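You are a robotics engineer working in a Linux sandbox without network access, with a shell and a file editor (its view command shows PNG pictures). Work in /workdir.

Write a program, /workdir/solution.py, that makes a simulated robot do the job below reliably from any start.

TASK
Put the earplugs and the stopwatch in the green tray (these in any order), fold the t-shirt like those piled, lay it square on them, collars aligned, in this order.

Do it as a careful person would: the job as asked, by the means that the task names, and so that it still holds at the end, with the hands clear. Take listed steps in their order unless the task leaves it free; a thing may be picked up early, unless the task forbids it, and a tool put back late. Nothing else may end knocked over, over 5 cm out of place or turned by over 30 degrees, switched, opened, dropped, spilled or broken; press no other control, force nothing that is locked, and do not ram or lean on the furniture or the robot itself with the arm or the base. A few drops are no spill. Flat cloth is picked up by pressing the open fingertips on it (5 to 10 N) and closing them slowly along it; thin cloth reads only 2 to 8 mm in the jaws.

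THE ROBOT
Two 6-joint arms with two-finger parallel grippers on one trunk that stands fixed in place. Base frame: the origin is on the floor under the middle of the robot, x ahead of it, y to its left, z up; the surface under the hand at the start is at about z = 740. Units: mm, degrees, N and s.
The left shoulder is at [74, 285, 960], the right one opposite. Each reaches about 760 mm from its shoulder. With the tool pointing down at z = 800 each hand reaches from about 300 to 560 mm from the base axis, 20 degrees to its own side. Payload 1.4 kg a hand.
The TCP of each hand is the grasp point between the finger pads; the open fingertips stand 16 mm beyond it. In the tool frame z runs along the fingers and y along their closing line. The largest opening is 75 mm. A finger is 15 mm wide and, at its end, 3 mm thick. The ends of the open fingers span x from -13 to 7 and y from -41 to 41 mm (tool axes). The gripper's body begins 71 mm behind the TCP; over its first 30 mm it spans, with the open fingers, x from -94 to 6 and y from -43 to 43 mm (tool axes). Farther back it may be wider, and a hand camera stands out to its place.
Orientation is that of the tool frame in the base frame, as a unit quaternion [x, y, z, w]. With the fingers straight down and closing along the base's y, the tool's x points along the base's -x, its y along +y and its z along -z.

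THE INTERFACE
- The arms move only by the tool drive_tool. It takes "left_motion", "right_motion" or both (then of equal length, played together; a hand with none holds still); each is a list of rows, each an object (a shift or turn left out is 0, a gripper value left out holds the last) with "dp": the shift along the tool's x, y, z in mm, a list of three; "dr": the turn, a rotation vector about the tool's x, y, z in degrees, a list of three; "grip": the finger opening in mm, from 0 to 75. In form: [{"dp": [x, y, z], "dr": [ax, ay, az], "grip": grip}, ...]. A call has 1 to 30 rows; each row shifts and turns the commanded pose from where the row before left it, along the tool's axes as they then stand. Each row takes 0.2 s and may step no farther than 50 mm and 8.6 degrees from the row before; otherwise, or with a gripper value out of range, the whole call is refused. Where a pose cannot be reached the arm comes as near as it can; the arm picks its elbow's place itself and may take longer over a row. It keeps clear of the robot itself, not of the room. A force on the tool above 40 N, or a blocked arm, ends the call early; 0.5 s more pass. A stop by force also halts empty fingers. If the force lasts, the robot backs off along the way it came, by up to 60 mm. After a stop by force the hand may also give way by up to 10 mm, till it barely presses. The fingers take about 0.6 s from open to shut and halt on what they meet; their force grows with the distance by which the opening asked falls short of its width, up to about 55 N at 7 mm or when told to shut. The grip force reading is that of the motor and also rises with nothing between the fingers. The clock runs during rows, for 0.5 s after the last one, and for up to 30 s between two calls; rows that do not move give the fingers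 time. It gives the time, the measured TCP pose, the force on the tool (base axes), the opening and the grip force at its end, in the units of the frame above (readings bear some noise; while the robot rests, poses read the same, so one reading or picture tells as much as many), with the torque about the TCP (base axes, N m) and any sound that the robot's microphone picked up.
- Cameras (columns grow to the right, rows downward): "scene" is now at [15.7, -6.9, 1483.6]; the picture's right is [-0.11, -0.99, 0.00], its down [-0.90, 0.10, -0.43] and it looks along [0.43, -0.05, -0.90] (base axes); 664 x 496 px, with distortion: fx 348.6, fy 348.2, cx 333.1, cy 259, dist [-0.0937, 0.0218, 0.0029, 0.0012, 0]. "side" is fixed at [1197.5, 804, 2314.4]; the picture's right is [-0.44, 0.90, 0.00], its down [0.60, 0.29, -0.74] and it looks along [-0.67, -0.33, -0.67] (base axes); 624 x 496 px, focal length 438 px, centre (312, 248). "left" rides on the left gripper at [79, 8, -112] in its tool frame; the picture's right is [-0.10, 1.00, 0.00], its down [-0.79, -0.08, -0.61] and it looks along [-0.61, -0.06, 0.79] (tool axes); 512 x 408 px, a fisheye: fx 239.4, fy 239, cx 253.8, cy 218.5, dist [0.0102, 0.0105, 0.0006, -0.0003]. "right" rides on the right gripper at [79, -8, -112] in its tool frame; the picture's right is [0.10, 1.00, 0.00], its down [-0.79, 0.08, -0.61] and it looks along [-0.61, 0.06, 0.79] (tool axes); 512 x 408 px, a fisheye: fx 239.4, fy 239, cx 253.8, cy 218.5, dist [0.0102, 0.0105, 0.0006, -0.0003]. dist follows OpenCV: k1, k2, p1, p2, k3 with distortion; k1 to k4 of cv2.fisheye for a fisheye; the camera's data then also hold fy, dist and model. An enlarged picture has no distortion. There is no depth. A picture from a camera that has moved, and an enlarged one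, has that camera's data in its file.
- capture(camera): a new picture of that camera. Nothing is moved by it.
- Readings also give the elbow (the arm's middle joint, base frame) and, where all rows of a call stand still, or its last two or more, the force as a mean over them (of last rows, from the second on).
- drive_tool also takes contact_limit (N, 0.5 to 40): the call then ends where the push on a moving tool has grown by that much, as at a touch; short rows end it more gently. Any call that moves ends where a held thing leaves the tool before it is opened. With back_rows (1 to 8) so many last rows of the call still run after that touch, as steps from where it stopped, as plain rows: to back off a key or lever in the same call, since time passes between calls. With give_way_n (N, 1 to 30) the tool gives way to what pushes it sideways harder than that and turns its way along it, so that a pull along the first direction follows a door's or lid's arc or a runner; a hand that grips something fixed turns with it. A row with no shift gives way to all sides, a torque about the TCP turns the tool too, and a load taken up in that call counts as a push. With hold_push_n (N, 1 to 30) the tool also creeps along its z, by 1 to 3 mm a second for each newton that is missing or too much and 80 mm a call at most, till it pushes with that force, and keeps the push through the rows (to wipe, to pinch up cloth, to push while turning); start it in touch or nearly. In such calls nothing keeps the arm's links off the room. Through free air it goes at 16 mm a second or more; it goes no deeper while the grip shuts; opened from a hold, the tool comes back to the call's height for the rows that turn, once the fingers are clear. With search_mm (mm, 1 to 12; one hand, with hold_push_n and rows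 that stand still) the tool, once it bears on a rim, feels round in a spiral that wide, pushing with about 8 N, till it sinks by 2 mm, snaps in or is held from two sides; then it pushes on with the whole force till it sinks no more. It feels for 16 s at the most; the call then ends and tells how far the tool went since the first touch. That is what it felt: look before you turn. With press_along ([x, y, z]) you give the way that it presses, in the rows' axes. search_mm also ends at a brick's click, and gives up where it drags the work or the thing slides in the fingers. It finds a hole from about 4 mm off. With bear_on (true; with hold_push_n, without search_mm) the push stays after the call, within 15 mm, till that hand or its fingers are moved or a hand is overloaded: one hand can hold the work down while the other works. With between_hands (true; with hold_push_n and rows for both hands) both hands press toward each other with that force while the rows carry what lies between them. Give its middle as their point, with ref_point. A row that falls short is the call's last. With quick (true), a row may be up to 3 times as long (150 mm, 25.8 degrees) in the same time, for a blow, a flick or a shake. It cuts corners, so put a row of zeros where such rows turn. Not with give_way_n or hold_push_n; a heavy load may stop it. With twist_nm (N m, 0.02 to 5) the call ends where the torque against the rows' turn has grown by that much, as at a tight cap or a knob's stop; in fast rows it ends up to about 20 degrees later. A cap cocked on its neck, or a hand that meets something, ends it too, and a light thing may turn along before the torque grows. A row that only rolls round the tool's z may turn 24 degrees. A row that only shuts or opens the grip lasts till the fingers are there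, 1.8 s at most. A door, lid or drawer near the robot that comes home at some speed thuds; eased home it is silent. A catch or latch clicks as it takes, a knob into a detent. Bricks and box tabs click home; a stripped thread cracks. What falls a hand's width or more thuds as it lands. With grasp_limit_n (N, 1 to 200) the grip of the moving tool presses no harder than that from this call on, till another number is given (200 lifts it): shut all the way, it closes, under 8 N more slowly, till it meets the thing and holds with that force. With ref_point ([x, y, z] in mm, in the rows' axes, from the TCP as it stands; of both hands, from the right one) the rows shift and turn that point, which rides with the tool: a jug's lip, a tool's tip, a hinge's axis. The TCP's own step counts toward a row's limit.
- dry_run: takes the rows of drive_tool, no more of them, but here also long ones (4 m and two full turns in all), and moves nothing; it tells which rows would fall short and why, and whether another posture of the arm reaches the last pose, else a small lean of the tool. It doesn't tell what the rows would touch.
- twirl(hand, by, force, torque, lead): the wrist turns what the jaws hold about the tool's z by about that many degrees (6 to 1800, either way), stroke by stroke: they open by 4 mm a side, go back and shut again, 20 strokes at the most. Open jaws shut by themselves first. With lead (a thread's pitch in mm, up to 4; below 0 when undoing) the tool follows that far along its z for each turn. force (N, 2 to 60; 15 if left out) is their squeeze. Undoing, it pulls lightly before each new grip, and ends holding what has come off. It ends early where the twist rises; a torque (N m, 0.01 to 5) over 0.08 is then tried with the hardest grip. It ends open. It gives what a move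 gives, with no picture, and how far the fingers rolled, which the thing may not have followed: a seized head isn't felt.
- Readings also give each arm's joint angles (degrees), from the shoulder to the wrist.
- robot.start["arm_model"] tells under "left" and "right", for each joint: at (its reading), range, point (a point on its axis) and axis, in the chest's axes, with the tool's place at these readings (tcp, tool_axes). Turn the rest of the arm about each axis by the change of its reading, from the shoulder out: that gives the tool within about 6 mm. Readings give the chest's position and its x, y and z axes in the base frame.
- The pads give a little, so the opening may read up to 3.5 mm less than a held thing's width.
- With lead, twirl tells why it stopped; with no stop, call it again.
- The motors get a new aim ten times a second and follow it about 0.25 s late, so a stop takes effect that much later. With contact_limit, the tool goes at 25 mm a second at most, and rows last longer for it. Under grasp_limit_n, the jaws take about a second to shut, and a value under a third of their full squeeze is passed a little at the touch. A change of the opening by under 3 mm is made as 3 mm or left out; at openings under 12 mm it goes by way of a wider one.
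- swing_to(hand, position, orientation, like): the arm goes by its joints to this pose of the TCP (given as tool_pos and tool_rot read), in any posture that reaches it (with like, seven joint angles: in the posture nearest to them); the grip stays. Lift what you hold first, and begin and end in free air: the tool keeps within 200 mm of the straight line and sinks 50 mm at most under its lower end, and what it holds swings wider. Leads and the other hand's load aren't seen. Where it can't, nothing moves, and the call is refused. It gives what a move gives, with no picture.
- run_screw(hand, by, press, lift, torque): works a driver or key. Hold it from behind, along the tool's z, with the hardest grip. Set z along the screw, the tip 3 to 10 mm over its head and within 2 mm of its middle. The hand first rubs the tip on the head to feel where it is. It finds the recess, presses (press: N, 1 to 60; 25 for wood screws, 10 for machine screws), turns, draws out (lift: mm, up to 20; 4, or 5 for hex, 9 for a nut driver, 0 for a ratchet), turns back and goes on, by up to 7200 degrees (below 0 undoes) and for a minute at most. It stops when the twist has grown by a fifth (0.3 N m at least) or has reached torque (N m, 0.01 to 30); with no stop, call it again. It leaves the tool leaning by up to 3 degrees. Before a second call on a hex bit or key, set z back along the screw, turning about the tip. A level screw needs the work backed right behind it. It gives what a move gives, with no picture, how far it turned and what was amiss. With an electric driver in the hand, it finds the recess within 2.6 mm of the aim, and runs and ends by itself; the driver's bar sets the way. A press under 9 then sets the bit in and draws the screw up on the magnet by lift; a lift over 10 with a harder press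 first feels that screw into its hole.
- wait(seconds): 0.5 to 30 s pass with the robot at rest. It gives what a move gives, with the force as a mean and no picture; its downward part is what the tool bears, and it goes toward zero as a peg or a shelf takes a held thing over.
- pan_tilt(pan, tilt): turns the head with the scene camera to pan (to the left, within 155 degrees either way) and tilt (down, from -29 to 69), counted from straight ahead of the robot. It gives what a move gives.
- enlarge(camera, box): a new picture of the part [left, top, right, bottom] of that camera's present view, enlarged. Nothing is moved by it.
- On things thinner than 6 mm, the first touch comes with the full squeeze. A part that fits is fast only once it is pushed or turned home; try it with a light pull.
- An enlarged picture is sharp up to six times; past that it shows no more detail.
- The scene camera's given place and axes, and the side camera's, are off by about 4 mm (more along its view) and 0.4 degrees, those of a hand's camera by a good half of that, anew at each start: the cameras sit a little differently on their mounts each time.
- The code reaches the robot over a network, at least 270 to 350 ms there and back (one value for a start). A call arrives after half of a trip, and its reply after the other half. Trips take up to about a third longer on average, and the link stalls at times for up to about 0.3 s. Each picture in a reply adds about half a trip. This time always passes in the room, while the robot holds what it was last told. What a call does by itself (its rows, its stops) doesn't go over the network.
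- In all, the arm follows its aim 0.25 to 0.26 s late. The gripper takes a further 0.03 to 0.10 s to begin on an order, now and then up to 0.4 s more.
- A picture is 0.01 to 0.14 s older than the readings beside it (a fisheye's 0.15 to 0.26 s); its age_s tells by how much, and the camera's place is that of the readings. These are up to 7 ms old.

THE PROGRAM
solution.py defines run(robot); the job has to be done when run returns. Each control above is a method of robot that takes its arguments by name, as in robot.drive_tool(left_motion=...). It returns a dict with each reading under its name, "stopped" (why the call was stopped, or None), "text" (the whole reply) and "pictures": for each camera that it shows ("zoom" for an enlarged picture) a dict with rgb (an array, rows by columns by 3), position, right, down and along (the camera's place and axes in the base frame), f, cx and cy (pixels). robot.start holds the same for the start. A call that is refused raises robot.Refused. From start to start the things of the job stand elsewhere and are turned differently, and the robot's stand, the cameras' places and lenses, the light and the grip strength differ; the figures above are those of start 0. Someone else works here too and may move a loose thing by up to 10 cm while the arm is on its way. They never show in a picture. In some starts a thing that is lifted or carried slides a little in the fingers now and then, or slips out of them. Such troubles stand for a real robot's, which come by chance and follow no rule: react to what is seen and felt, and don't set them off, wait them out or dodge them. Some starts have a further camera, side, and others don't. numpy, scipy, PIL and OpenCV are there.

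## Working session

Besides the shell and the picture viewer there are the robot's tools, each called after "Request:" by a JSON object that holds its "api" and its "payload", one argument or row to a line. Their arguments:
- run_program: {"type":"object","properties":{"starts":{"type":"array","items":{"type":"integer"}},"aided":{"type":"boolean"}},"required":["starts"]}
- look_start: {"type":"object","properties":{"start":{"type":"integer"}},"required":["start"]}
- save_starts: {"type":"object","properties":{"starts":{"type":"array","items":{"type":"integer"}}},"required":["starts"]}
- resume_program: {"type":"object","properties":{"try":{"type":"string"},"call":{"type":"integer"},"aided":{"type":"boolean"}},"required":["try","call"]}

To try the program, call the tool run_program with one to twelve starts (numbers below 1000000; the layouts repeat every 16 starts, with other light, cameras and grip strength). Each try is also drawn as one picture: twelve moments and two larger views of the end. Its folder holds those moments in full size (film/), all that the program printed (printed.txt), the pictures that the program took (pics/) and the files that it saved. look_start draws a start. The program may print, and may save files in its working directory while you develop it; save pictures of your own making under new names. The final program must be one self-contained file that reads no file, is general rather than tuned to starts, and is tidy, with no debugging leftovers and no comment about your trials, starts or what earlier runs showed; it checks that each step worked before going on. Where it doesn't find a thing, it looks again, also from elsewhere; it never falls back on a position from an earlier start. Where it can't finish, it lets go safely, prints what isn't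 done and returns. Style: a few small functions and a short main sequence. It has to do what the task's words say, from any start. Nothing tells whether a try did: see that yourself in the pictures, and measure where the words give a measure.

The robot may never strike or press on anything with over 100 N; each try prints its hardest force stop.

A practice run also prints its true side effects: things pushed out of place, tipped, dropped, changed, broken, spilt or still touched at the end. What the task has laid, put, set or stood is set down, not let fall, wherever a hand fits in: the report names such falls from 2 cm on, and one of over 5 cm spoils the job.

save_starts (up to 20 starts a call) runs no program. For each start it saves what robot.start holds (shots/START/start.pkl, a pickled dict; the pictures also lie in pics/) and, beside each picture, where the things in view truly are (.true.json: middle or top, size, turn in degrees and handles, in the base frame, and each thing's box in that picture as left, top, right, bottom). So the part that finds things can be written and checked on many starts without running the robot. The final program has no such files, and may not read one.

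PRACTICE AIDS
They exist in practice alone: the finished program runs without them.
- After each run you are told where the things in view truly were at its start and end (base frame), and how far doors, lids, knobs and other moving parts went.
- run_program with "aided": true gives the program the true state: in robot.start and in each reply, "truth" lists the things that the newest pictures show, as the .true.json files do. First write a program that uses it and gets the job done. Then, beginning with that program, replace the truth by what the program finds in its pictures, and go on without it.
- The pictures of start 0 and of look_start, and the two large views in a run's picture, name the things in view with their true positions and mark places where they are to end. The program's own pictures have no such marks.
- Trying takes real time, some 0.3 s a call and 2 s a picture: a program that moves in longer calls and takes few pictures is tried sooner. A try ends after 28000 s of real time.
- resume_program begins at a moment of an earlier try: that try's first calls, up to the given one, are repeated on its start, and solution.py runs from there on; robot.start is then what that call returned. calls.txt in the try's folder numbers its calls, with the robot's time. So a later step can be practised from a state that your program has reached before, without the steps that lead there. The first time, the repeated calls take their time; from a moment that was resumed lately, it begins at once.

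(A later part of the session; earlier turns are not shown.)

Request:
{"api": "run_program", "payload": {
  "starts": [54,55,57,60,61,62,63,64,65,67,70,72]
}}

```text
start 54: the program ran to its end; ended at 354 s after 168 calls; force stops 1, the hardest at 40 N; side effects: none; picture: runs/025_start54/film.png
truly, at the start (base frame, mm): earplugs middle [702.0, -249.0, 762.0], turned -159.0 degrees; odds tray top [505.0, 470.0, 744.0], turned 0.0 degrees; stopwatch middle [543.0, -313.0, 750.0], turned -127.0 degrees; blue t-shirt middle [444.0, 80.0, 742.0], its own corners (two of the hem, then the upper outer ends) [[191.0, -111.0, 742.0], [178.0, 253.0, 742.0], [561.0, 359.0, 743.0], [580.0, -190.0, 743.0]], the middle of its top edge [668.0, 88.0, 742.0], 100% lying open; folded blue t-shirt middle [312.0, -266.0, 771.0], turned -88.0 degrees; folded blue t-shirt middle [322.0, -273.0, 750.0], turned -90.0 degrees; green tray middle [505.0, 470.0, 757.0], turned 0.0 degrees
truly, at the end (base frame, mm): earplugs middle [461.0, 469.0, 766.0], turned -95.0 degrees; odds tray top [505.0, 470.0, 744.0], turned 0.0 degrees; stopwatch middle [535.0, 470.0, 754.0], turned -93.0 degrees; blue t-shirt middle [307.0, -271.0, 795.0], its own corners (two of the hem, then the upper outer ends) [[410.0, -193.0, 788.0], [404.0, -348.0, 788.0], [335.0, -243.0, 800.0], [305.0, -280.0, 786.0]], the middle of its top edge [425.0, -265.0, 784.0], 27% lying open; plug-on coil middle [162.0, -860.0, 753.0], turned -90.0 degrees; green tray middle [505.0, 470.0, 757.0], turned 0.0 degrees; plug-on coil middle [162.0, -915.0, 753.0], turned -82.0 degrees; folded blue t-shirt middle [313.0, -266.0, 771.0], turned -87.0 degrees; plug-on coil middle [162.0, -973.0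, 753.0], turned -96.0 degrees; folded blue t-shirt middle [323.0, -272.0, 750.0], turned -90.0 degrees
pile 309,-272,3,203 see 3,0,-6/-35 see 3,1,0/-35 | r stop 539,-318 -32,32>0,40 gap 49.6 off 0,1,1 put 272,305,740 off 3,3,5 F 4
see 7,11,-6/71 see 0,1,2/70 | l stop 259,299 68,12>-20,12 gap 49.6 off 0,0,3 put 543,472,744 off -2,-1,-4 F 6
see -48,-40,0 see -2,5,-3 see 1,1,-1 | r earp 698,-254 4,46>0,46 gap 48.5 off 0,1,-1 put 272,305,740 off 1,3,1 F 5
see 5,5,0 see 1,1,0 | l earp 260,306 0,-2>-24,-2 gap 47.4 off -4,1,-2 put 462,468,741 off 0,-1,3 F 7
sleeve 4.1 sleeve 4.4 strip 193 collar 4.1 3.7 STOP fold_collar<fold_shirt stopped in row 9 (right hand): the force on the tool passed its limit at 40 N (the reading  | end r 1.9 
packet 313,82,178,233,212 _round 4.4 
packet 342,94,-13,229,216 pile 309,-272,3,203  9.2 8.9 -3,1,1 -3,1,-1 
packet 308,-278,4,233,206

start 55: the program ran to its end; ended at 374 s after 175 calls; force stops 0; side effects: none; picture: runs/025_start55/film.png
truly, at the start (base frame, mm): earplugs middle [561.0, -399.0, 762.0], turned 136.0 degrees; odds tray top [505.0, 370.0, 744.0], turned 0.0 degrees; stopwatch middle [697.0, -322.0, 750.0], turned 90.0 degrees; blue t-shirt middle [444.0, -20.0, 742.0], its own corners (two of the hem, then the upper outer ends) [[191.0, -211.0, 742.0], [178.0, 153.0, 742.0], [561.0, 259.0, 743.0], [580.0, -290.0, 743.0]], the middle of its top edge [668.0, -12.0, 742.0], 100% lying open; folded blue t-shirt middle [303.0, -379.0, 771.0], turned -80.0 degrees; folded blue t-shirt middle [316.0, -377.0, 750.0], turned -82.0 degrees; green tray middle [505.0, 370.0, 757.0], turned 0.0 degrees
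truly, at the end (base frame, mm): earplugs middle [465.0, 368.0, 766.0], turned -119.0 degrees; odds tray top [505.0, 370.0, 744.0], turned 0.0 degrees; stopwatch middle [534.0, 373.0, 754.0], turned -90.0 degrees; blue t-shirt middle [292.0, -364.0, 796.0], its own corners (two of the hem, then the upper outer ends) [[391.0, -314.0, 789.0], [402.0, -432.0, 786.0], [322.0, -309.0, 808.0], [280.0, -346.0, 799.0]], the middle of its top edge [412.0, -363.0, 786.0], 25% lying open; folded blue t-shirt middle [303.0, -378.0, 771.0], turned -80.0 degrees; folded blue t-shirt middle [317.0, -377.0, 750.0], turned -82.0 degrees; green tray middle [505.0, 370.0, 757.0], turned 0.0 degrees; plug-on coil middle [162.0, -960.0, 753.0], turned -90.0 degrees
pile 298,-380,10,204 see 18,-1,0 see -5,-1,0 | r earp 556,-401 0,24>0,24 gap 47.7 off 2,1,2 put 275,206,740 off -2,-4,0 F 9
see 2,3,0 see 1,2,1 | l earp 282,179 0,4>-12,4 gap 48.0 off -2,-1,0 put 464,371,742 off -1,0,1 F 10
see 14,3,6/0 see -1,-2,-2/1 | r stop 691,-324 4,46>0,46 gap 49.6 off 2,2,5 put 275,206,740 off 3,4,4 F 7
see -3,0,-4/66 see 2,0,1/66 | l stop 286,188 -88,8>-8,8 gap 49.6 off -3,0,0 put 541,374,744 off -2,0,-2 F 7
sleeve 4.2 sleeve 3.8 [r1.9] corner 1.9 end r 1.9 strip 184 NOREG collar 2.6 4.2 end r 1.9 
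packet 406,-32,-174,235,205 _round 6.1 
packet 324,-21,-17,222,205 pile 298,-380,10,203 NOREG  8.0 8.3 0,-3,0 0,0,0 
packet 297,-375,7,223,189

start 57: the program ran to its end; ended at 412 s after 192 calls; force stops 0; side effects: none; picture: runs/025_start57/film.png
truly, at the start (base frame, mm): earplugs middle [708.0, -242.0, 762.0], turned -101.0 degrees; odds tray top [505.0, 470.0, 744.0], turned 0.0 degrees; stopwatch middle [533.0, -452.0, 750.0], turned 119.0 degrees; blue t-shirt middle [444.0, 80.0, 742.0], its own corners (two of the hem, then the upper outer ends) [[191.0, -111.0, 742.0], [178.0, 253.0, 742.0], [561.0, 359.0, 743.0], [580.0, -190.0, 743.0]], the middle of its top edge [668.0, 88.0, 742.0], 100% lying open; folded blue t-shirt middle [307.0, -261.0, 771.0], turned -84.0 degrees; folded blue t-shirt middle [321.0, -264.0, 750.0], turned -87.0 degrees; green tray middle [505.0, 470.0, 757.0], turned 0.0 degrees
truly, at the end (base frame, mm): earplugs middle [474.0, 475.0, 766.0], turned -38.0 degrees; odds tray top [505.0, 470.0, 744.0], turned 0.0 degrees; stopwatch middle [531.0, 470.0, 754.0], turned 89.0 degrees; blue t-shirt middle [298.0, -262.0, 797.0], its own corners (two of the hem, then the upper outer ends) [[373.0, -168.0, 787.0], [412.0, -327.0, 791.0], [302.0, -249.0, 798.0], [289.0, -250.0, 802.0]], the middle of its top edge [403.0, -232.0, 789.0], 25% lying open; plug-on coil middle [162.0, -860.0, 753.0], turned -90.0 degrees; green tray middle [505.0, 470.0, 757.0], turned 0.0 degrees; plug-on coil middle [162.0, -915.0, 753.0], turned -82.0 degrees; folded blue t-shirt middle [307.0, -261.0, 771.0], turned -84.0 degrees; folded blue t-shirt middle [321.0, -264.0, 750.0], turned -87.0 degrees; plug-on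 coil middle [162.0, -973.0, 753.0], turned -96.0 degrees
pile 311,-260,6,202 see -3,-8,3/28 see -1,-2,0/27 | r stop 537,-451 44,48>0,48 gap 49.5 off 0,0,1 put 274,312,740 off 2,6,8 F 7
see -17,-8,-9/75 see 7,5,-2/74 | l stop 292,309 72,16>-20,16 gap 50.3 off -2,0,4 put 541,465,737 off -6,-3,-3 F 6
see None | r earp 713,-241 None gap 75.0 see 0,-1,4 see -1,-2,1 | r earp 634,-301 0,48>0,48 gap 48.1 off 1,0,2 put 274,312,740 off 2,4,6 F 7
see -18,-10,1 see 3,3,0 | l earp 290,304 0,0>-24,0 gap 48.4 off -2,0,1 put 466,465,740 off -1,-1,5 F 10
sleeve 2.6 [r1.9] sleeve 1.9 end r 1.8 strip 187 [l1.8 r3.4] [l0.0] [l1.2] collar 3.3 3.3 
packet 433,104,-177,234,214 _round 2.8 
packet 351,118,-4,229,214 pile 311,-260,6,202  7.6 9.1 5,0,2 4,-5,-8 
packet 309,-262,11,228,194

start 60: the program ran to its end; ended at 366 s after 167 calls; force stops 0; side effects: none; picture: runs/025_start60/film.png
truly, at the start (base frame, mm): earplugs middle [708.0, -354.0, 762.0], turned -62.0 degrees; odds tray top [505.0, 370.0, 744.0], turned 0.0 degrees; stopwatch middle [534.0, -364.0, 750.0], turned -90.0 degrees; blue t-shirt middle [444.0, -20.0, 742.0], its own corners (two of the hem, then the upper outer ends) [[191.0, -211.0, 742.0], [178.0, 153.0, 742.0], [561.0, 259.0, 743.0], [580.0, -290.0, 743.0]], the middle of its top edge [668.0, -12.0, 742.0], 100% lying open; folded blue t-shirt middle [297.0, -413.0, 771.0], turned -94.0 degrees; folded blue t-shirt middle [306.0, -425.0, 750.0], turned -96.0 degrees; green tray middle [505.0, 370.0, 757.0], turned 0.0 degrees
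truly, at the end (base frame, mm): earplugs middle [460.0, 372.0, 766.0], turned 32.0 degrees; odds tray top [505.0, 370.0, 744.0], turned 0.0 degrees; stopwatch middle [536.0, 370.0, 754.0], turned 89.0 degrees; blue t-shirt middle [295.0, -409.0, 797.0], its own corners (two of the hem, then the upper outer ends) [[402.0, -344.0, 786.0], [386.0, -493.0, 787.0], [338.0, -369.0, 812.0], [295.0, -411.0, 797.0]], the middle of its top edge [409.0, -413.0, 784.0], 25% lying open; folded blue t-shirt middle [298.0, -412.0, 771.0], turned -93.0 degrees; folded blue t-shirt middle [306.0, -423.0, 750.0], turned -95.0 degrees; green tray middle [505.0, 370.0, 757.0], turned 0.0 degrees; plug-on coil middle [162.0, -960.0, 753.0], turned -90.0 degrees
pile 298,-410,-3,204 see 6,-4,-3/-1 see -3,-2,1/-1 | r stop 534,-358 8,24>0,24 gap 49.6 off 0,-1,1 put 273,213,740 off 1,3,4 F 10
see -1,-13,3/69 see -1,1,0/70 | l stop 275,210 -84,8>-8,8 gap 49.3 off -2,1,0 put 542,372,748 off -2,-3,-2 F 7
see 5,-7,1 see 0,-1,0 | r earp 709,-348 0,50>0,50 gap 48.2 off 0,1,-1 put 273,213,740 off -1,7,5 F 8
see 4,-14,1 see -1,0,-1 | l earp 276,210 0,0>-12,0 gap 48.2 off -3,1,1 put 466,373,745 off -1,-1,-3 F 7
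sleeve 3.9 sleeve 3.4 strip 185 collar 3.1 3.9 
packet 440,-6,-178,237,207 NOREG _round 4.2 
packet 342,-4,-26,229,207 pile 299,-410,-3,204  7.3 8.4 0,8,-1 -2,-1,0 
packet 303,-413,-3,228,199

start 61: the program ran to its end; ended at 303 s after 161 calls; force stops 0; side effects: none; picture: runs/025_start61/film.png
truly, at the start (base frame, mm): earplugs middle [772.0, -371.0, 762.0], turned 26.0 degrees; odds tray top [505.0, 320.0, 744.0], turned 0.0 degrees; stopwatch middle [550.0, -468.0, 750.0], turned -4.0 degrees; blue t-shirt middle [444.0, -70.0, 742.0], its own corners (two of the hem, then the upper outer ends) [[191.0, -261.0, 742.0], [178.0, 103.0, 742.0], [561.0, 209.0, 743.0], [580.0, -340.0, 743.0]], the middle of its top edge [668.0, -62.0, 742.0], 100% lying open; folded blue t-shirt middle [327.0, -453.0, 771.0], turned -91.0 degrees; folded blue t-shirt middle [336.0, -462.0, 750.0], turned -94.0 degrees; green tray middle [505.0, 320.0, 757.0], turned 0.0 degrees
truly, at the end (base frame, mm): earplugs middle [804.0, -380.0, 762.0], turned 26.0 degrees; odds tray top [505.0, 320.0, 744.0], turned 0.0 degrees; stopwatch middle [534.0, 322.0, 754.0], turned -90.0 degrees; blue t-shirt middle [444.0, -70.0, 742.0], its own corners (two of the hem, then the upper outer ends) [[191.0, -261.0, 742.0], [178.0, 103.0, 742.0], [561.0, 209.0, 742.0], [581.0, -340.0, 742.0]], the middle of its top edge [668.0, -62.0, 742.0], 100% lying open; folded blue t-shirt middle [326.0, -453.0, 771.0], turned -91.0 degrees; folded blue t-shirt middle [335.0, -463.0, 750.0], turned -94.0 degrees; green tray middle [505.0, 320.0, 757.0], turned 0.0 degrees
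pile 323,-452,-1,205 see 3,-7,-7/87 see -57,58,3/89 see 2,-1,-2/90 see 0,-1,0/89 | r stop 544,-466 -76,14>0,14 gap 49.4 off 3,1,2 put 274,159,740 off -2,-2,3 F 8
see 4,-7,-4/63 see -1,-1,1/62 | l stop 263,151 -80,6>-4,6 gap 49.4 off -3,0,0 put 541,323,742 off -2,0,-4 F 7
see 12,-5,-3 see -1,0,0 | r earp 765,-370 None gap 0.0 see 11,-5,-3 see 0,1,0 | r earp 782,-331 None gap 0.0 see None | r earp 797,-380 None gap 74.8 see None | r earp 797,-380 None gap 74.8 see None | r earp 797,-380 None gap 74.8 see None | r earp 797,-380 None gap 74.8 see None | r earp 797,-380 None gap 74.8 see None | r earp 797,-380 None gap 74.8 Stopped: cannot get the earplugs into the tray. Not done: put the earplugs and the stopwatch in the tray; fold the t-shirt; lay it square on the pile.

start 62: the program ran to its end; ended at 388 s after 180 calls; force stops 0; side effects: none; picture: runs/025_start62/film.png
truly, at the start (base frame, mm): earplugs middle [535.0, -560.0, 762.0], turned 6.0 degrees; odds tray top [505.0, 320.0, 744.0], turned 0.0 degrees; stopwatch middle [537.0, -395.0, 750.0], turned -138.0 degrees; blue t-shirt middle [444.0, -70.0, 742.0], its own corners (two of the hem, then the upper outer ends) [[191.0, -261.0, 742.0], [178.0, 103.0, 742.0], [561.0, 209.0, 743.0], [580.0, -340.0, 743.0]], the middle of its top edge [668.0, -62.0, 742.0], 100% lying open; folded blue t-shirt middle [300.0, -392.0, 771.0], turned -90.0 degrees; folded blue t-shirt middle [309.0, -401.0, 750.0], turned -93.0 degrees; green tray middle [505.0, 320.0, 757.0], turned 0.0 degrees
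truly, at the end (base frame, mm): earplugs middle [467.0, 325.0, 766.0], turned 138.0 degrees; odds tray top [505.0, 320.0, 744.0], turned 0.0 degrees; stopwatch middle [537.0, 323.0, 754.0], turned 94.0 degrees; blue t-shirt middle [306.0, -376.0, 795.0], its own corners (two of the hem, then the upper outer ends) [[396.0, -296.0, 783.0], [401.0, -448.0, 792.0], [348.0, -350.0, 798.0], [329.0, -375.0, 787.0]], the middle of its top edge [426.0, -386.0, 774.0], 27% lying open; folded blue t-shirt middle [300.0, -392.0, 771.0], turned -90.0 degrees; folded blue t-shirt middle [309.0, -401.0, 750.0], turned -93.0 degrees; green tray middle [505.0, 320.0, 757.0], turned 0.0 degrees
pile 299,-383,0,204 see 6,-28,-1 see -3,0,1 | r earp 534,-550 0,24>0,24 gap 47.3 off -2,-1,-2 put 274,171,740 off -3,-1,2 F 9
see 6,-19,-2 see -4,1,0 | l earp 278,158 0,2>-4,2 gap 47.3 off 0,0,-1 put 464,326,738 off 0,1,1 F 10
see 9,-20,0/-51 see -3,0,-1/-51 | r stop 536,-385 -40,16>0,16 gap 50.2 off -1,2,2 put 274,171,740 off -1,0,3 F 8
see 9,-25,0/65 see -2,-1,0/65 | l stop 279,160 -80,8>-4,8 gap 50.2 off -2,1,0 put 539,324,741 off -3,-3,-1 F 5
sleeve 3.9 sleeve 3.9 strip 204 [l1.3 r2.1] [l1.8 r3.9] [l1.6] [l2.1] collar 2.1 3.9 end l 1.8 
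packet 404,-91,-177,246,224 _round 6.2 
packet 356,-5,-10,239,226 pile 299,-384,0,203  8.3 8.6 1,5,6 -5,4,4 
packet 303,-376,-1,236,203

start 63: the program ran to its end; ended at 366 s after 168 calls; force stops 0; side effects: none; picture: runs/025_start63/film.png
truly, at the start (base frame, mm): earplugs middle [689.0, -348.0, 762.0], turned 107.0 degrees; odds tray top [505.0, 470.0, 744.0], turned 0.0 degrees; stopwatch middle [464.0, -489.0, 750.0], turned 71.0 degrees; blue t-shirt middle [444.0, 80.0, 742.0], its own corners (two of the hem, then the upper outer ends) [[191.0, -111.0, 742.0], [178.0, 253.0, 742.0], [561.0, 359.0, 743.0], [580.0, -190.0, 743.0]], the middle of its top edge [668.0, 88.0, 742.0], 100% lying open; folded blue t-shirt middle [335.0, -284.0, 771.0], turned -107.0 degrees; folded blue t-shirt middle [341.0, -295.0, 750.0], turned -110.0 degrees; green tray middle [505.0, 470.0, 757.0], turned 0.0 degrees; plug-on coil middle [162.0, -860.0, 753.0], turned -90.0 degrees; plug-on coil middle [162.0, -915.0, 753.0], turned -82.0 degrees
truly, at the end (base frame, mm): earplugs middle [467.0, 471.0, 766.0], turned -177.0 degrees; odds tray top [505.0, 470.0, 744.0], turned 0.0 degrees; stopwatch middle [536.0, 468.0, 754.0], turned 90.0 degrees; blue t-shirt middle [335.0, -278.0, 795.0], its own corners (two of the hem, then the upper outer ends) [[464.0, -231.0, 789.0], [401.0, -393.0, 787.0], [381.0, -246.0, 808.0], [344.0, -287.0, 786.0]], the middle of its top edge [443.0, -307.0, 789.0], 26% lying open; plug-on coil middle [162.0, -860.0, 753.0], turned -90.0 degrees; green tray middle [505.0, 470.0, 757.0], turned 0.0 degrees; plug-on coil middle [162.0, -915.0, 753.0], turned -82.0 degrees; folded blue t-shirt middle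 [335.0, -284.0, 771.0], turned -107.0 degrees; folded blue t-shirt middle [341.0, -295.0, 750.0], turned -110.0 degrees; plug-on coil middle [162.0, -973.0, 753.0], turned -96.0 degrees
pile 335,-278,-16,199 see 7,-13,-3/-20 see -1,-1,-1/-19 | r stop 465,-480 4,48>0,48 gap 49.3 off 0,0,0 put 273,311,740 off 3,3,5 F 5
see 1,7,-6/72 see 2,-2,1/71 | l stop 277,302 68,12>-20,12 gap 49.9 off -2,0,1 put 544,466,742 off -1,-2,-3 F 6
see 75,-62,-3 see -2,8,2 see -2,1,0 | r earp 688,-340 0,58>0,58 gap 48.4 off 0,0,1 put 273,311,740 off 3,5,6 F 6
see 1,0,0 see 1,0,1 | l earp 278,306 0,2>-24,2 gap 47.8 off 0,0,0 put 467,467,742 off 0,-1,3 F 12
sleeve 4.1 sleeve 3.8 strip 197 collar 2.9 2.9 
packet 415,84,-177,234,214 _round 4.1 
packet 331,96,-8,227,216 pile 335,-278,-16,198  9.3 9.0 0,1,4 -2,3,-1 
packet 337,-276,-15,227,198

start 64: the program ran to its end; ended at 386 s after 181 calls; force stops 0; side effects: none; picture: runs/025_start64/film.png
truly, at the start (base frame, mm): earplugs middle [576.0, -532.0, 762.0], turned -110.0 degrees; odds tray top [505.0, 320.0, 744.0], turned 0.0 degrees; stopwatch middle [500.0, -392.0, 750.0], turned 13.0 degrees; blue t-shirt middle [444.0, -70.0, 742.0], its own corners (two of the hem, then the upper outer ends) [[191.0, -261.0, 742.0], [178.0, 103.0, 742.0], [561.0, 209.0, 743.0], [580.0, -340.0, 743.0]], the middle of its top edge [668.0, -62.0, 742.0], 100% lying open; folded blue t-shirt middle [303.0, -453.0, 771.0], turned -89.0 degrees; folded blue t-shirt middle [312.0, -460.0, 750.0], turned -91.0 degrees; green tray middle [505.0, 320.0, 757.0], turned 0.0 degrees
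truly, at the end (base frame, mm): earplugs middle [464.0, 324.0, 766.0], turned 11.0 degrees; odds tray top [505.0, 320.0, 744.0], turned 0.0 degrees; stopwatch middle [538.0, 324.0, 754.0], turned -90.0 degrees; blue t-shirt middle [315.0, -440.0, 795.0], its own corners (two of the hem, then the upper outer ends) [[416.0, -380.0, 782.0], [408.0, -509.0, 786.0], [362.0, -418.0, 797.0], [336.0, -431.0, 786.0]], the middle of its top edge [431.0, -444.0, 777.0], 27% lying open; folded blue t-shirt middle [303.0, -453.0, 771.0], turned -89.0 degrees; folded blue t-shirt middle [312.0, -460.0, 750.0], turned -91.0 degrees; green tray middle [505.0, 320.0, 757.0], turned 0.0 degrees; plug-on coil middle [162.0, -1010.0, 753.0], turned -90.0 degrees
pile 301,-442,2,203 see 8,-16,-4/-79 see -3,1,1/-78 | r stop 497,-382 -64,14>0,14 gap 49.7 off -1,0,0 put 275,167,740 off 0,-2,3 F 6
see 5,-25,1/64 see -3,1,0/63 | l stop 278,158 -80,6>-4,6 gap 49.7 off 0,0,0 put 543,323,745 off -1,0,0 F 7
see 7,-18,0 see -2,-1,0 | r earp 573,-520 0,28>0,28 gap 47.5 off 1,-1,1 put 275,167,740 off 0,-1,4 F 10
see 6,-17,-1 see -4,1,0 | l earp 276,157 0,0>-4,0 gap 48.2 off -2,0,1 put 467,325,742 off -1,2,-2 F 8
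sleeve 4.0 sleeve 4.0 strip 197 [l1.8 r4.0] [l0.0] [l0.0] collar 3.2 4.0 
packet 425,-66,-176,232,224 NOREG _round 4.0 
packet 338,-27,-21,223,225 pile 301,-442,2,203  7.9 9.0 -3,8,3 2,1,-5 
packet 310,-441,1,241,197

start 65: the program ran to its end; ended at 482 s after 235 calls; force stops 11, the hardest at 40 N; side effects: none; picture: runs/025_start65/film.png
truly, at the start (base frame, mm): earplugs middle [564.0, -327.0, 762.0], turned 26.0 degrees; odds tray top [505.0, 470.0, 744.0], turned 0.0 degrees; stopwatch middle [549.0, -232.0, 750.0], turned 89.0 degrees; blue t-shirt middle [444.0, 80.0, 742.0], its own corners (two of the hem, then the upper outer ends) [[191.0, -111.0, 742.0], [178.0, 253.0, 742.0], [561.0, 359.0, 743.0], [580.0, -190.0, 743.0]], the middle of its top edge [668.0, 88.0, 742.0], 100% lying open; folded blue t-shirt middle [321.0, -303.0, 771.0], turned -97.0 degrees; folded blue t-shirt middle [329.0, -318.0, 750.0], turned -99.0 degrees; green tray middle [505.0, 470.0, 757.0], turned 0.0 degrees; plug-on coil middle [162.0, -860.0, 753.0], turned -90.0 degrees
truly, at the end (base frame, mm): earplugs middle [461.0, 468.0, 766.0], turned 151.0 degrees; odds tray top [505.0, 470.0, 744.0], turned 0.0 degrees; stopwatch middle [535.0, 474.0, 754.0], turned 91.0 degrees; blue t-shirt middle [572.0, 129.0, 747.0], its own corners (two of the hem, then the upper outer ends) [[327.0, 40.0, 747.0], [327.0, 120.0, 762.0], [700.0, 150.0, 753.0], [682.0, 203.0, 761.0]], the middle of its top edge [790.0, 161.0, 742.0], 52% lying open; plug-on coil middle [162.0, -860.0, 753.0], turned -90.0 degrees; green tray middle [505.0, 470.0, 757.0], turned 0.0 degrees; plug-on coil middle [162.0, -915.0, 753.0], turned -82.0 degrees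; folded blue t-shirt middle [321.0, -303.0, 771.0], turned -97.0 degrees; folded blue t-shirt middle [329.0, -318.0, 750.0], turned -99.0 degrees; plug-on coil middle [162.0, -973.0, 753.0], turned -96.0 degrees
pile 330,-312,-6,203 see -2,7,-2 see -2,3,0 | r earp 574,-336 -52,46>0,46 gap 48.5 off 1,0,0 put 272,303,740 off 4,8,10 F 7
see -4,5,-1 see -2,2,-2 | l earp 283,300 0,2>-24,2 gap 47.9 off 0,-1,2 put 462,476,737 off -1,-1,3 F 10
see -2,10,-3/-2 see -3,1,1/-3 | r stop 557,-240 -12,32>0,40 gap 49.8 off 0,0,0 put 273,303,740 off 2,3,7 F 7
see 4,4,-3/72 see -5,1,0/72 | l stop 282,292 72,14>-20,14 gap 50.2 off -5,0,4 put 542,476,742 off -2,-2,0 F 8
sleeve 4.2 [l0.0] corner 2.9 sleeve 4.4 strip 186 STOP close_on<pinch stopped in row 4 (left hand): the force on the tool passed its limit at 40 N (the readings  | [l1.9 r0.0] STOP close_on<pinch stopped in row 4 (left hand): the force on the tool passed its limit at 40 N (the readings  | [l4.0 r0.0] [r0.0] [r0.0] end r 0.0 strip 194 STOP close_on<pinch stopped in row 3 (right hand): the force on the tool passed its limit at 40 N (the reading  | STOP close_on<pinch stopped in row 4 (right hand): the force on the tool passed its limit at 40 N (the reading  | [l1.1 r2.1] STOP close_on<pinch stopped in row 4 (right hand): the force on the tool passed its limit at 40 N (the reading  | STOP close_on<pinch stopped in row 2 (right hand): the force on the tool passed its limit at 40 N (the reading  | [l1.5 r0.0] [l3.8 r0.0] STOP close_on<pinch stopped in row 2 (right hand): the force on the tool passed its limit at 40 N (the reading  | [r0.0] end r 0.0 strip 194 NOREG STOP close_on<pinch stopped in row 3 (left hand): the force on the tool passed its limit at 40 N (the readings  | STOP close_on<pinch stopped in row 5 (left hand): the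 force on the tool passed its limit at 40 N (the readings  | [l0.0 r0.0] [l0.0 r0.0] STOP close_on<pinch stopped in row 2 (left hand): the force on the tool passed its limit at 40 N (the readings  | STOP close_on<pinch stopped in row 3 (right hand): the force on the tool passed its limit at 40 N (the reading  | [l0.0 r0.0] [l0.0 r0.0] end l 0.0 end r 0.0 Stopped: the shirt does not stay folded in half. Not done: fold the t-shirt; lay it square on the pile.

start 67: the program ran to its end; ended at 398 s after 182 calls; force stops 0; side effects: none; picture: runs/025_start67/film.png
truly, at the start (base frame, mm): earplugs middle [624.0, -451.0, 762.0], turned -145.0 degrees; odds tray top [505.0, 470.0, 744.0], turned 0.0 degrees; stopwatch middle [536.0, -267.0, 750.0], turned 127.0 degrees; blue t-shirt middle [444.0, 80.0, 742.0], its own corners (two of the hem, then the upper outer ends) [[191.0, -111.0, 742.0], [178.0, 253.0, 742.0], [561.0, 359.0, 743.0], [580.0, -190.0, 743.0]], the middle of its top edge [668.0, 88.0, 742.0], 100% lying open; folded blue t-shirt middle [308.0, -247.0, 771.0], turned -92.0 degrees; folded blue t-shirt middle [317.0, -258.0, 750.0], turned -95.0 degrees; green tray middle [505.0, 470.0, 757.0], turned 0.0 degrees; plug-on coil middle [162.0, -860.0, 753.0], turned -90.0 degrees
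truly, at the end (base frame, mm): earplugs middle [462.0, 462.0, 766.0], turned -59.0 degrees; odds tray top [505.0, 470.0, 744.0], turned 0.0 degrees; stopwatch middle [542.0, 469.0, 754.0], turned 87.0 degrees; blue t-shirt middle [309.0, -245.0, 795.0], its own corners (two of the hem, then the upper outer ends) [[421.0, -169.0, 788.0], [410.0, -298.0, 790.0], [350.0, -210.0, 797.0], [322.0, -246.0, 786.0]], the middle of its top edge [425.0, -254.0, 789.0], 27% lying open; plug-on coil middle [162.0, -860.0, 753.0], turned -90.0 degrees; green tray middle [505.0, 470.0, 757.0], turned 0.0 degrees; plug-on coil middle [162.0, -915.0, 753.0], turned -82.0 degrees; plug-on coil middle [162.0, -973.0, 753.0], turned -96.0 degrees; folded blue t-shirt middle [309.0, -246.0, 771.0], turned -92.0 degrees; folded blue t-shirt middle [318.0, -256.0, 750.0], turned -94.0 degrees
pile 309,-248,-1,200 see 7,0,-5/39 see -1,0,1/38 | r stop 535,-268 36,32>0,40 gap 49.4 off 1,0,3 put 273,305,740 off -2,4,7 F 6
see 11,-1,2/74 see -4,2,0/71 | l stop 273,293 72,12>-20,12 gap 50.2 off -1,-1,0 put 544,478,750 off 1,4,-1 F 5
see 3,-7,-2 see 1,0,-1 | r earp 624,-452 0,46>0,46 gap 48.1 off 1,1,3 put 274,305,740 off 2,4,3 F 4
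see 4,-3,1 see -2,0,-1 | l earp 275,296 0,0>-24,0 gap 48.6 off -4,-1,1 put 467,472,741 off 0,1,2 F 9
sleeve 3.5 [l0.0] [l1.9] corner 1.9 end l 1.9 sleeve 3.8 strip 200 NOREG collar 3.2 2.7 
packet 388,80,179,235,219 _round 4.6 
packet 348,94,-6,228,219 pile 309,-248,-1,200  9.2 8.9 -3,4,1 3,-1,-5 
packet 313,-253,-1,232,204

start 70: the program ran to its end; ended at 447 s after 212 calls; force stops 4, the hardest at 40 N; side effects: none; picture: runs/025_start70/film.png
truly, at the start (base frame, mm): earplugs middle [702.0, -249.0, 762.0], turned -159.0 degrees; odds tray top [505.0, 470.0, 744.0], turned 0.0 degrees; stopwatch middle [543.0, -313.0, 750.0], turned -127.0 degrees; blue t-shirt middle [444.0, 80.0, 742.0], its own corners (two of the hem, then the upper outer ends) [[191.0, -111.0, 742.0], [178.0, 253.0, 742.0], [561.0, 359.0, 743.0], [580.0, -190.0, 743.0]], the middle of its top edge [668.0, 88.0, 742.0], 100% lying open; folded blue t-shirt middle [312.0, -266.0, 771.0], turned -88.0 degrees; folded blue t-shirt middle [322.0, -273.0, 750.0], turned -90.0 degrees; green tray middle [505.0, 470.0, 757.0], turned 0.0 degrees
truly, at the end (base frame, mm): earplugs middle [470.0, 474.0, 766.0], turned -98.0 degrees; odds tray top [505.0, 470.0, 744.0], turned 0.0 degrees; stopwatch middle [541.0, 473.0, 754.0], turned -93.0 degrees; blue t-shirt middle [316.0, -282.0, 796.0], its own corners (two of the hem, then the upper outer ends) [[414.0, -195.0, 788.0], [425.0, -354.0, 784.0], [336.0, -230.0, 806.0], [300.0, -255.0, 794.0]], the middle of its top edge [427.0, -273.0, 789.0], 26% lying open; plug-on coil middle [162.0, -860.0, 753.0], turned -90.0 degrees; green tray middle [505.0, 470.0, 757.0], turned 0.0 degrees; plug-on coil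 middle [162.0, -915.0, 753.0], turned -82.0 degrees; plug-on coil middle [162.0, -973.0, 753.0], turned -96.0 degrees; folded blue t-shirt middle [312.0, -266.0, 771.0], turned -88.0 degrees; folded blue t-shirt middle [322.0, -272.0, 750.0], turned -90.0 degrees
pile 325,-270,3,203 see -15,-2,-6/-36 see 6,1,0/-34 | r stop 557,-316 -32,32>0,40 gap 49.5 off -1,1,0 put 273,309,740 off 2,3,6 F 5
see -9,-1,-2/71 see 0,2,1/70 | l stop 274,306 68,16>-20,16 gap 49.2 off -2,-1,1 put 544,474,742 off -2,-2,0 F 7
see -14,-2,-2 see 0,2,-1 | r earp 720,-253 0,48>0,48 gap 48.5 off 2,-1,2 put 273,309,740 off 1,4,2 F 6
see -11,-1,2 see -1,1,0 | l earp 277,316 0,-2>-24,0 gap 47.8 off -3,0,-2 put 470,476,742 off -1,0,3 F 10
sleeve 3.8 sleeve 4.0 strip 182 [l2.2 r0.0] [r0.0] [r0.0] [r0.0] end r 0.0 strip 189 NOREG STOP close_on<pinch stopped in row 8 (right hand): the force on the tool passed its limit at 40 N (the reading  | STOP close_on<pinch stopped in row 4 (right hand): the force on the tool passed its limit at 40 N (the reading  | [l1.5 r2.0] STOP close_on<pinch None  | STOP close_on<pinch stopped in row 2 (right hand): the force on the tool passed its limit at 40 N (the reading  | STOP close_on<pinch stopped in row 8 (right hand): the force on the tool passed its limit at 40 N (the reading  | [l2.0 r2.5] [l2.0] collar 3.0 2.5 
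packet 436,95,-177,239,217 _round 4.5 
packet 357,118,-3,235,214 pile 325,-270,3,203  8.0 8.5 3,1,5 8,3,-1 
packet 328,-284,8,239,220

start 72: the program ran to its end; ended at 363 s after 172 calls; force stops 0; side effects: none; picture: runs/025_start72/film.png
truly, at the start (base frame, mm): earplugs middle [699.0, -217.0, 762.0], turned 91.0 degrees; odds tray top [505.0, 470.0, 744.0], turned 0.0 degrees; stopwatch middle [505.0, -251.0, 750.0], turned -76.0 degrees; blue t-shirt middle [444.0, 80.0, 742.0], its own corners (two of the hem, then the upper outer ends) [[191.0, -111.0, 742.0], [178.0, 253.0, 742.0], [561.0, 359.0, 743.0], [580.0, -190.0, 743.0]], the middle of its top edge [668.0, 88.0, 742.0], 100% lying open; folded blue t-shirt middle [291.0, -253.0, 771.0], turned -85.0 degrees; folded blue t-shirt middle [305.0, -256.0, 750.0], turned -87.0 degrees; green tray middle [505.0, 470.0, 757.0], turned 0.0 degrees
truly, at the end (base frame, mm): earplugs middle [470.0, 469.0, 766.0], turned 152.0 degrees; odds tray top [505.0, 470.0, 744.0], turned 0.0 degrees; stopwatch middle [535.0, 465.0, 754.0], turned -94.0 degrees; blue t-shirt middle [287.0, -246.0, 794.0], its own corners (two of the hem, then the upper outer ends) [[385.0, -161.0, 788.0], [400.0, -306.0, 788.0], [313.0, -193.0, 808.0], [309.0, -244.0, 786.0]], the middle of its top edge [400.0, -218.0, 788.0], 27% lying open; plug-on coil middle [162.0, -860.0, 753.0], turned -90.0 degrees; green tray middle [505.0, 470.0, 757.0], turned 0.0 degrees; plug-on coil middle [162.0, -915.0, 753.0], turned -82.0 degrees; folded blue t-shirt middle [291.0, -252.0, 771.0], turned -85.0 degrees; folded blue t-shirt middle [305.0, -256.0, 750.0], turned -87.0 degrees; plug-on coil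 middle [162.0, -973.0, 753.0], turned -96.0 degrees
pile 294,-254,6,202 see 2,7,1/9 see -43,-67,-4/9 see 10,-6,3/11 see -3,-2,0/12 | r stop 506,-252 16,32>0,40 gap 49.7 off 0,0,2 put 273,306,740 off 0,6,8 F 7
see 2,10,-5/78 see 1,0,1/76 | l stop 286,294 76,14>-20,14 gap 49.5 off -1,0,1 put 545,466,742 off -5,-2,-4 F 6
see 4,8,1 see -3,-2,1 | r earp 701,-217 0,48>0,48 gap 49.0 off 1,0,0 put 273,306,740 off 1,4,5 F 6
see -4,2,3 see 0,2,0 | l earp 285,295 0,2>-24,2 gap 48.4 off -5,1,-1 put 468,468,743 off -1,0,4 F 11
sleeve 4.7 sleeve 4.0 strip 193 collar 3.8 3.7 end l 0.7 
packet 412,68,178,238,224 _round 5.2 
packet 332,84,-4,232,225 pile 294,-254,6,202  10.1 8.7 0,0,4 0,-6,-1 
packet 298,-252,10,235,201
```

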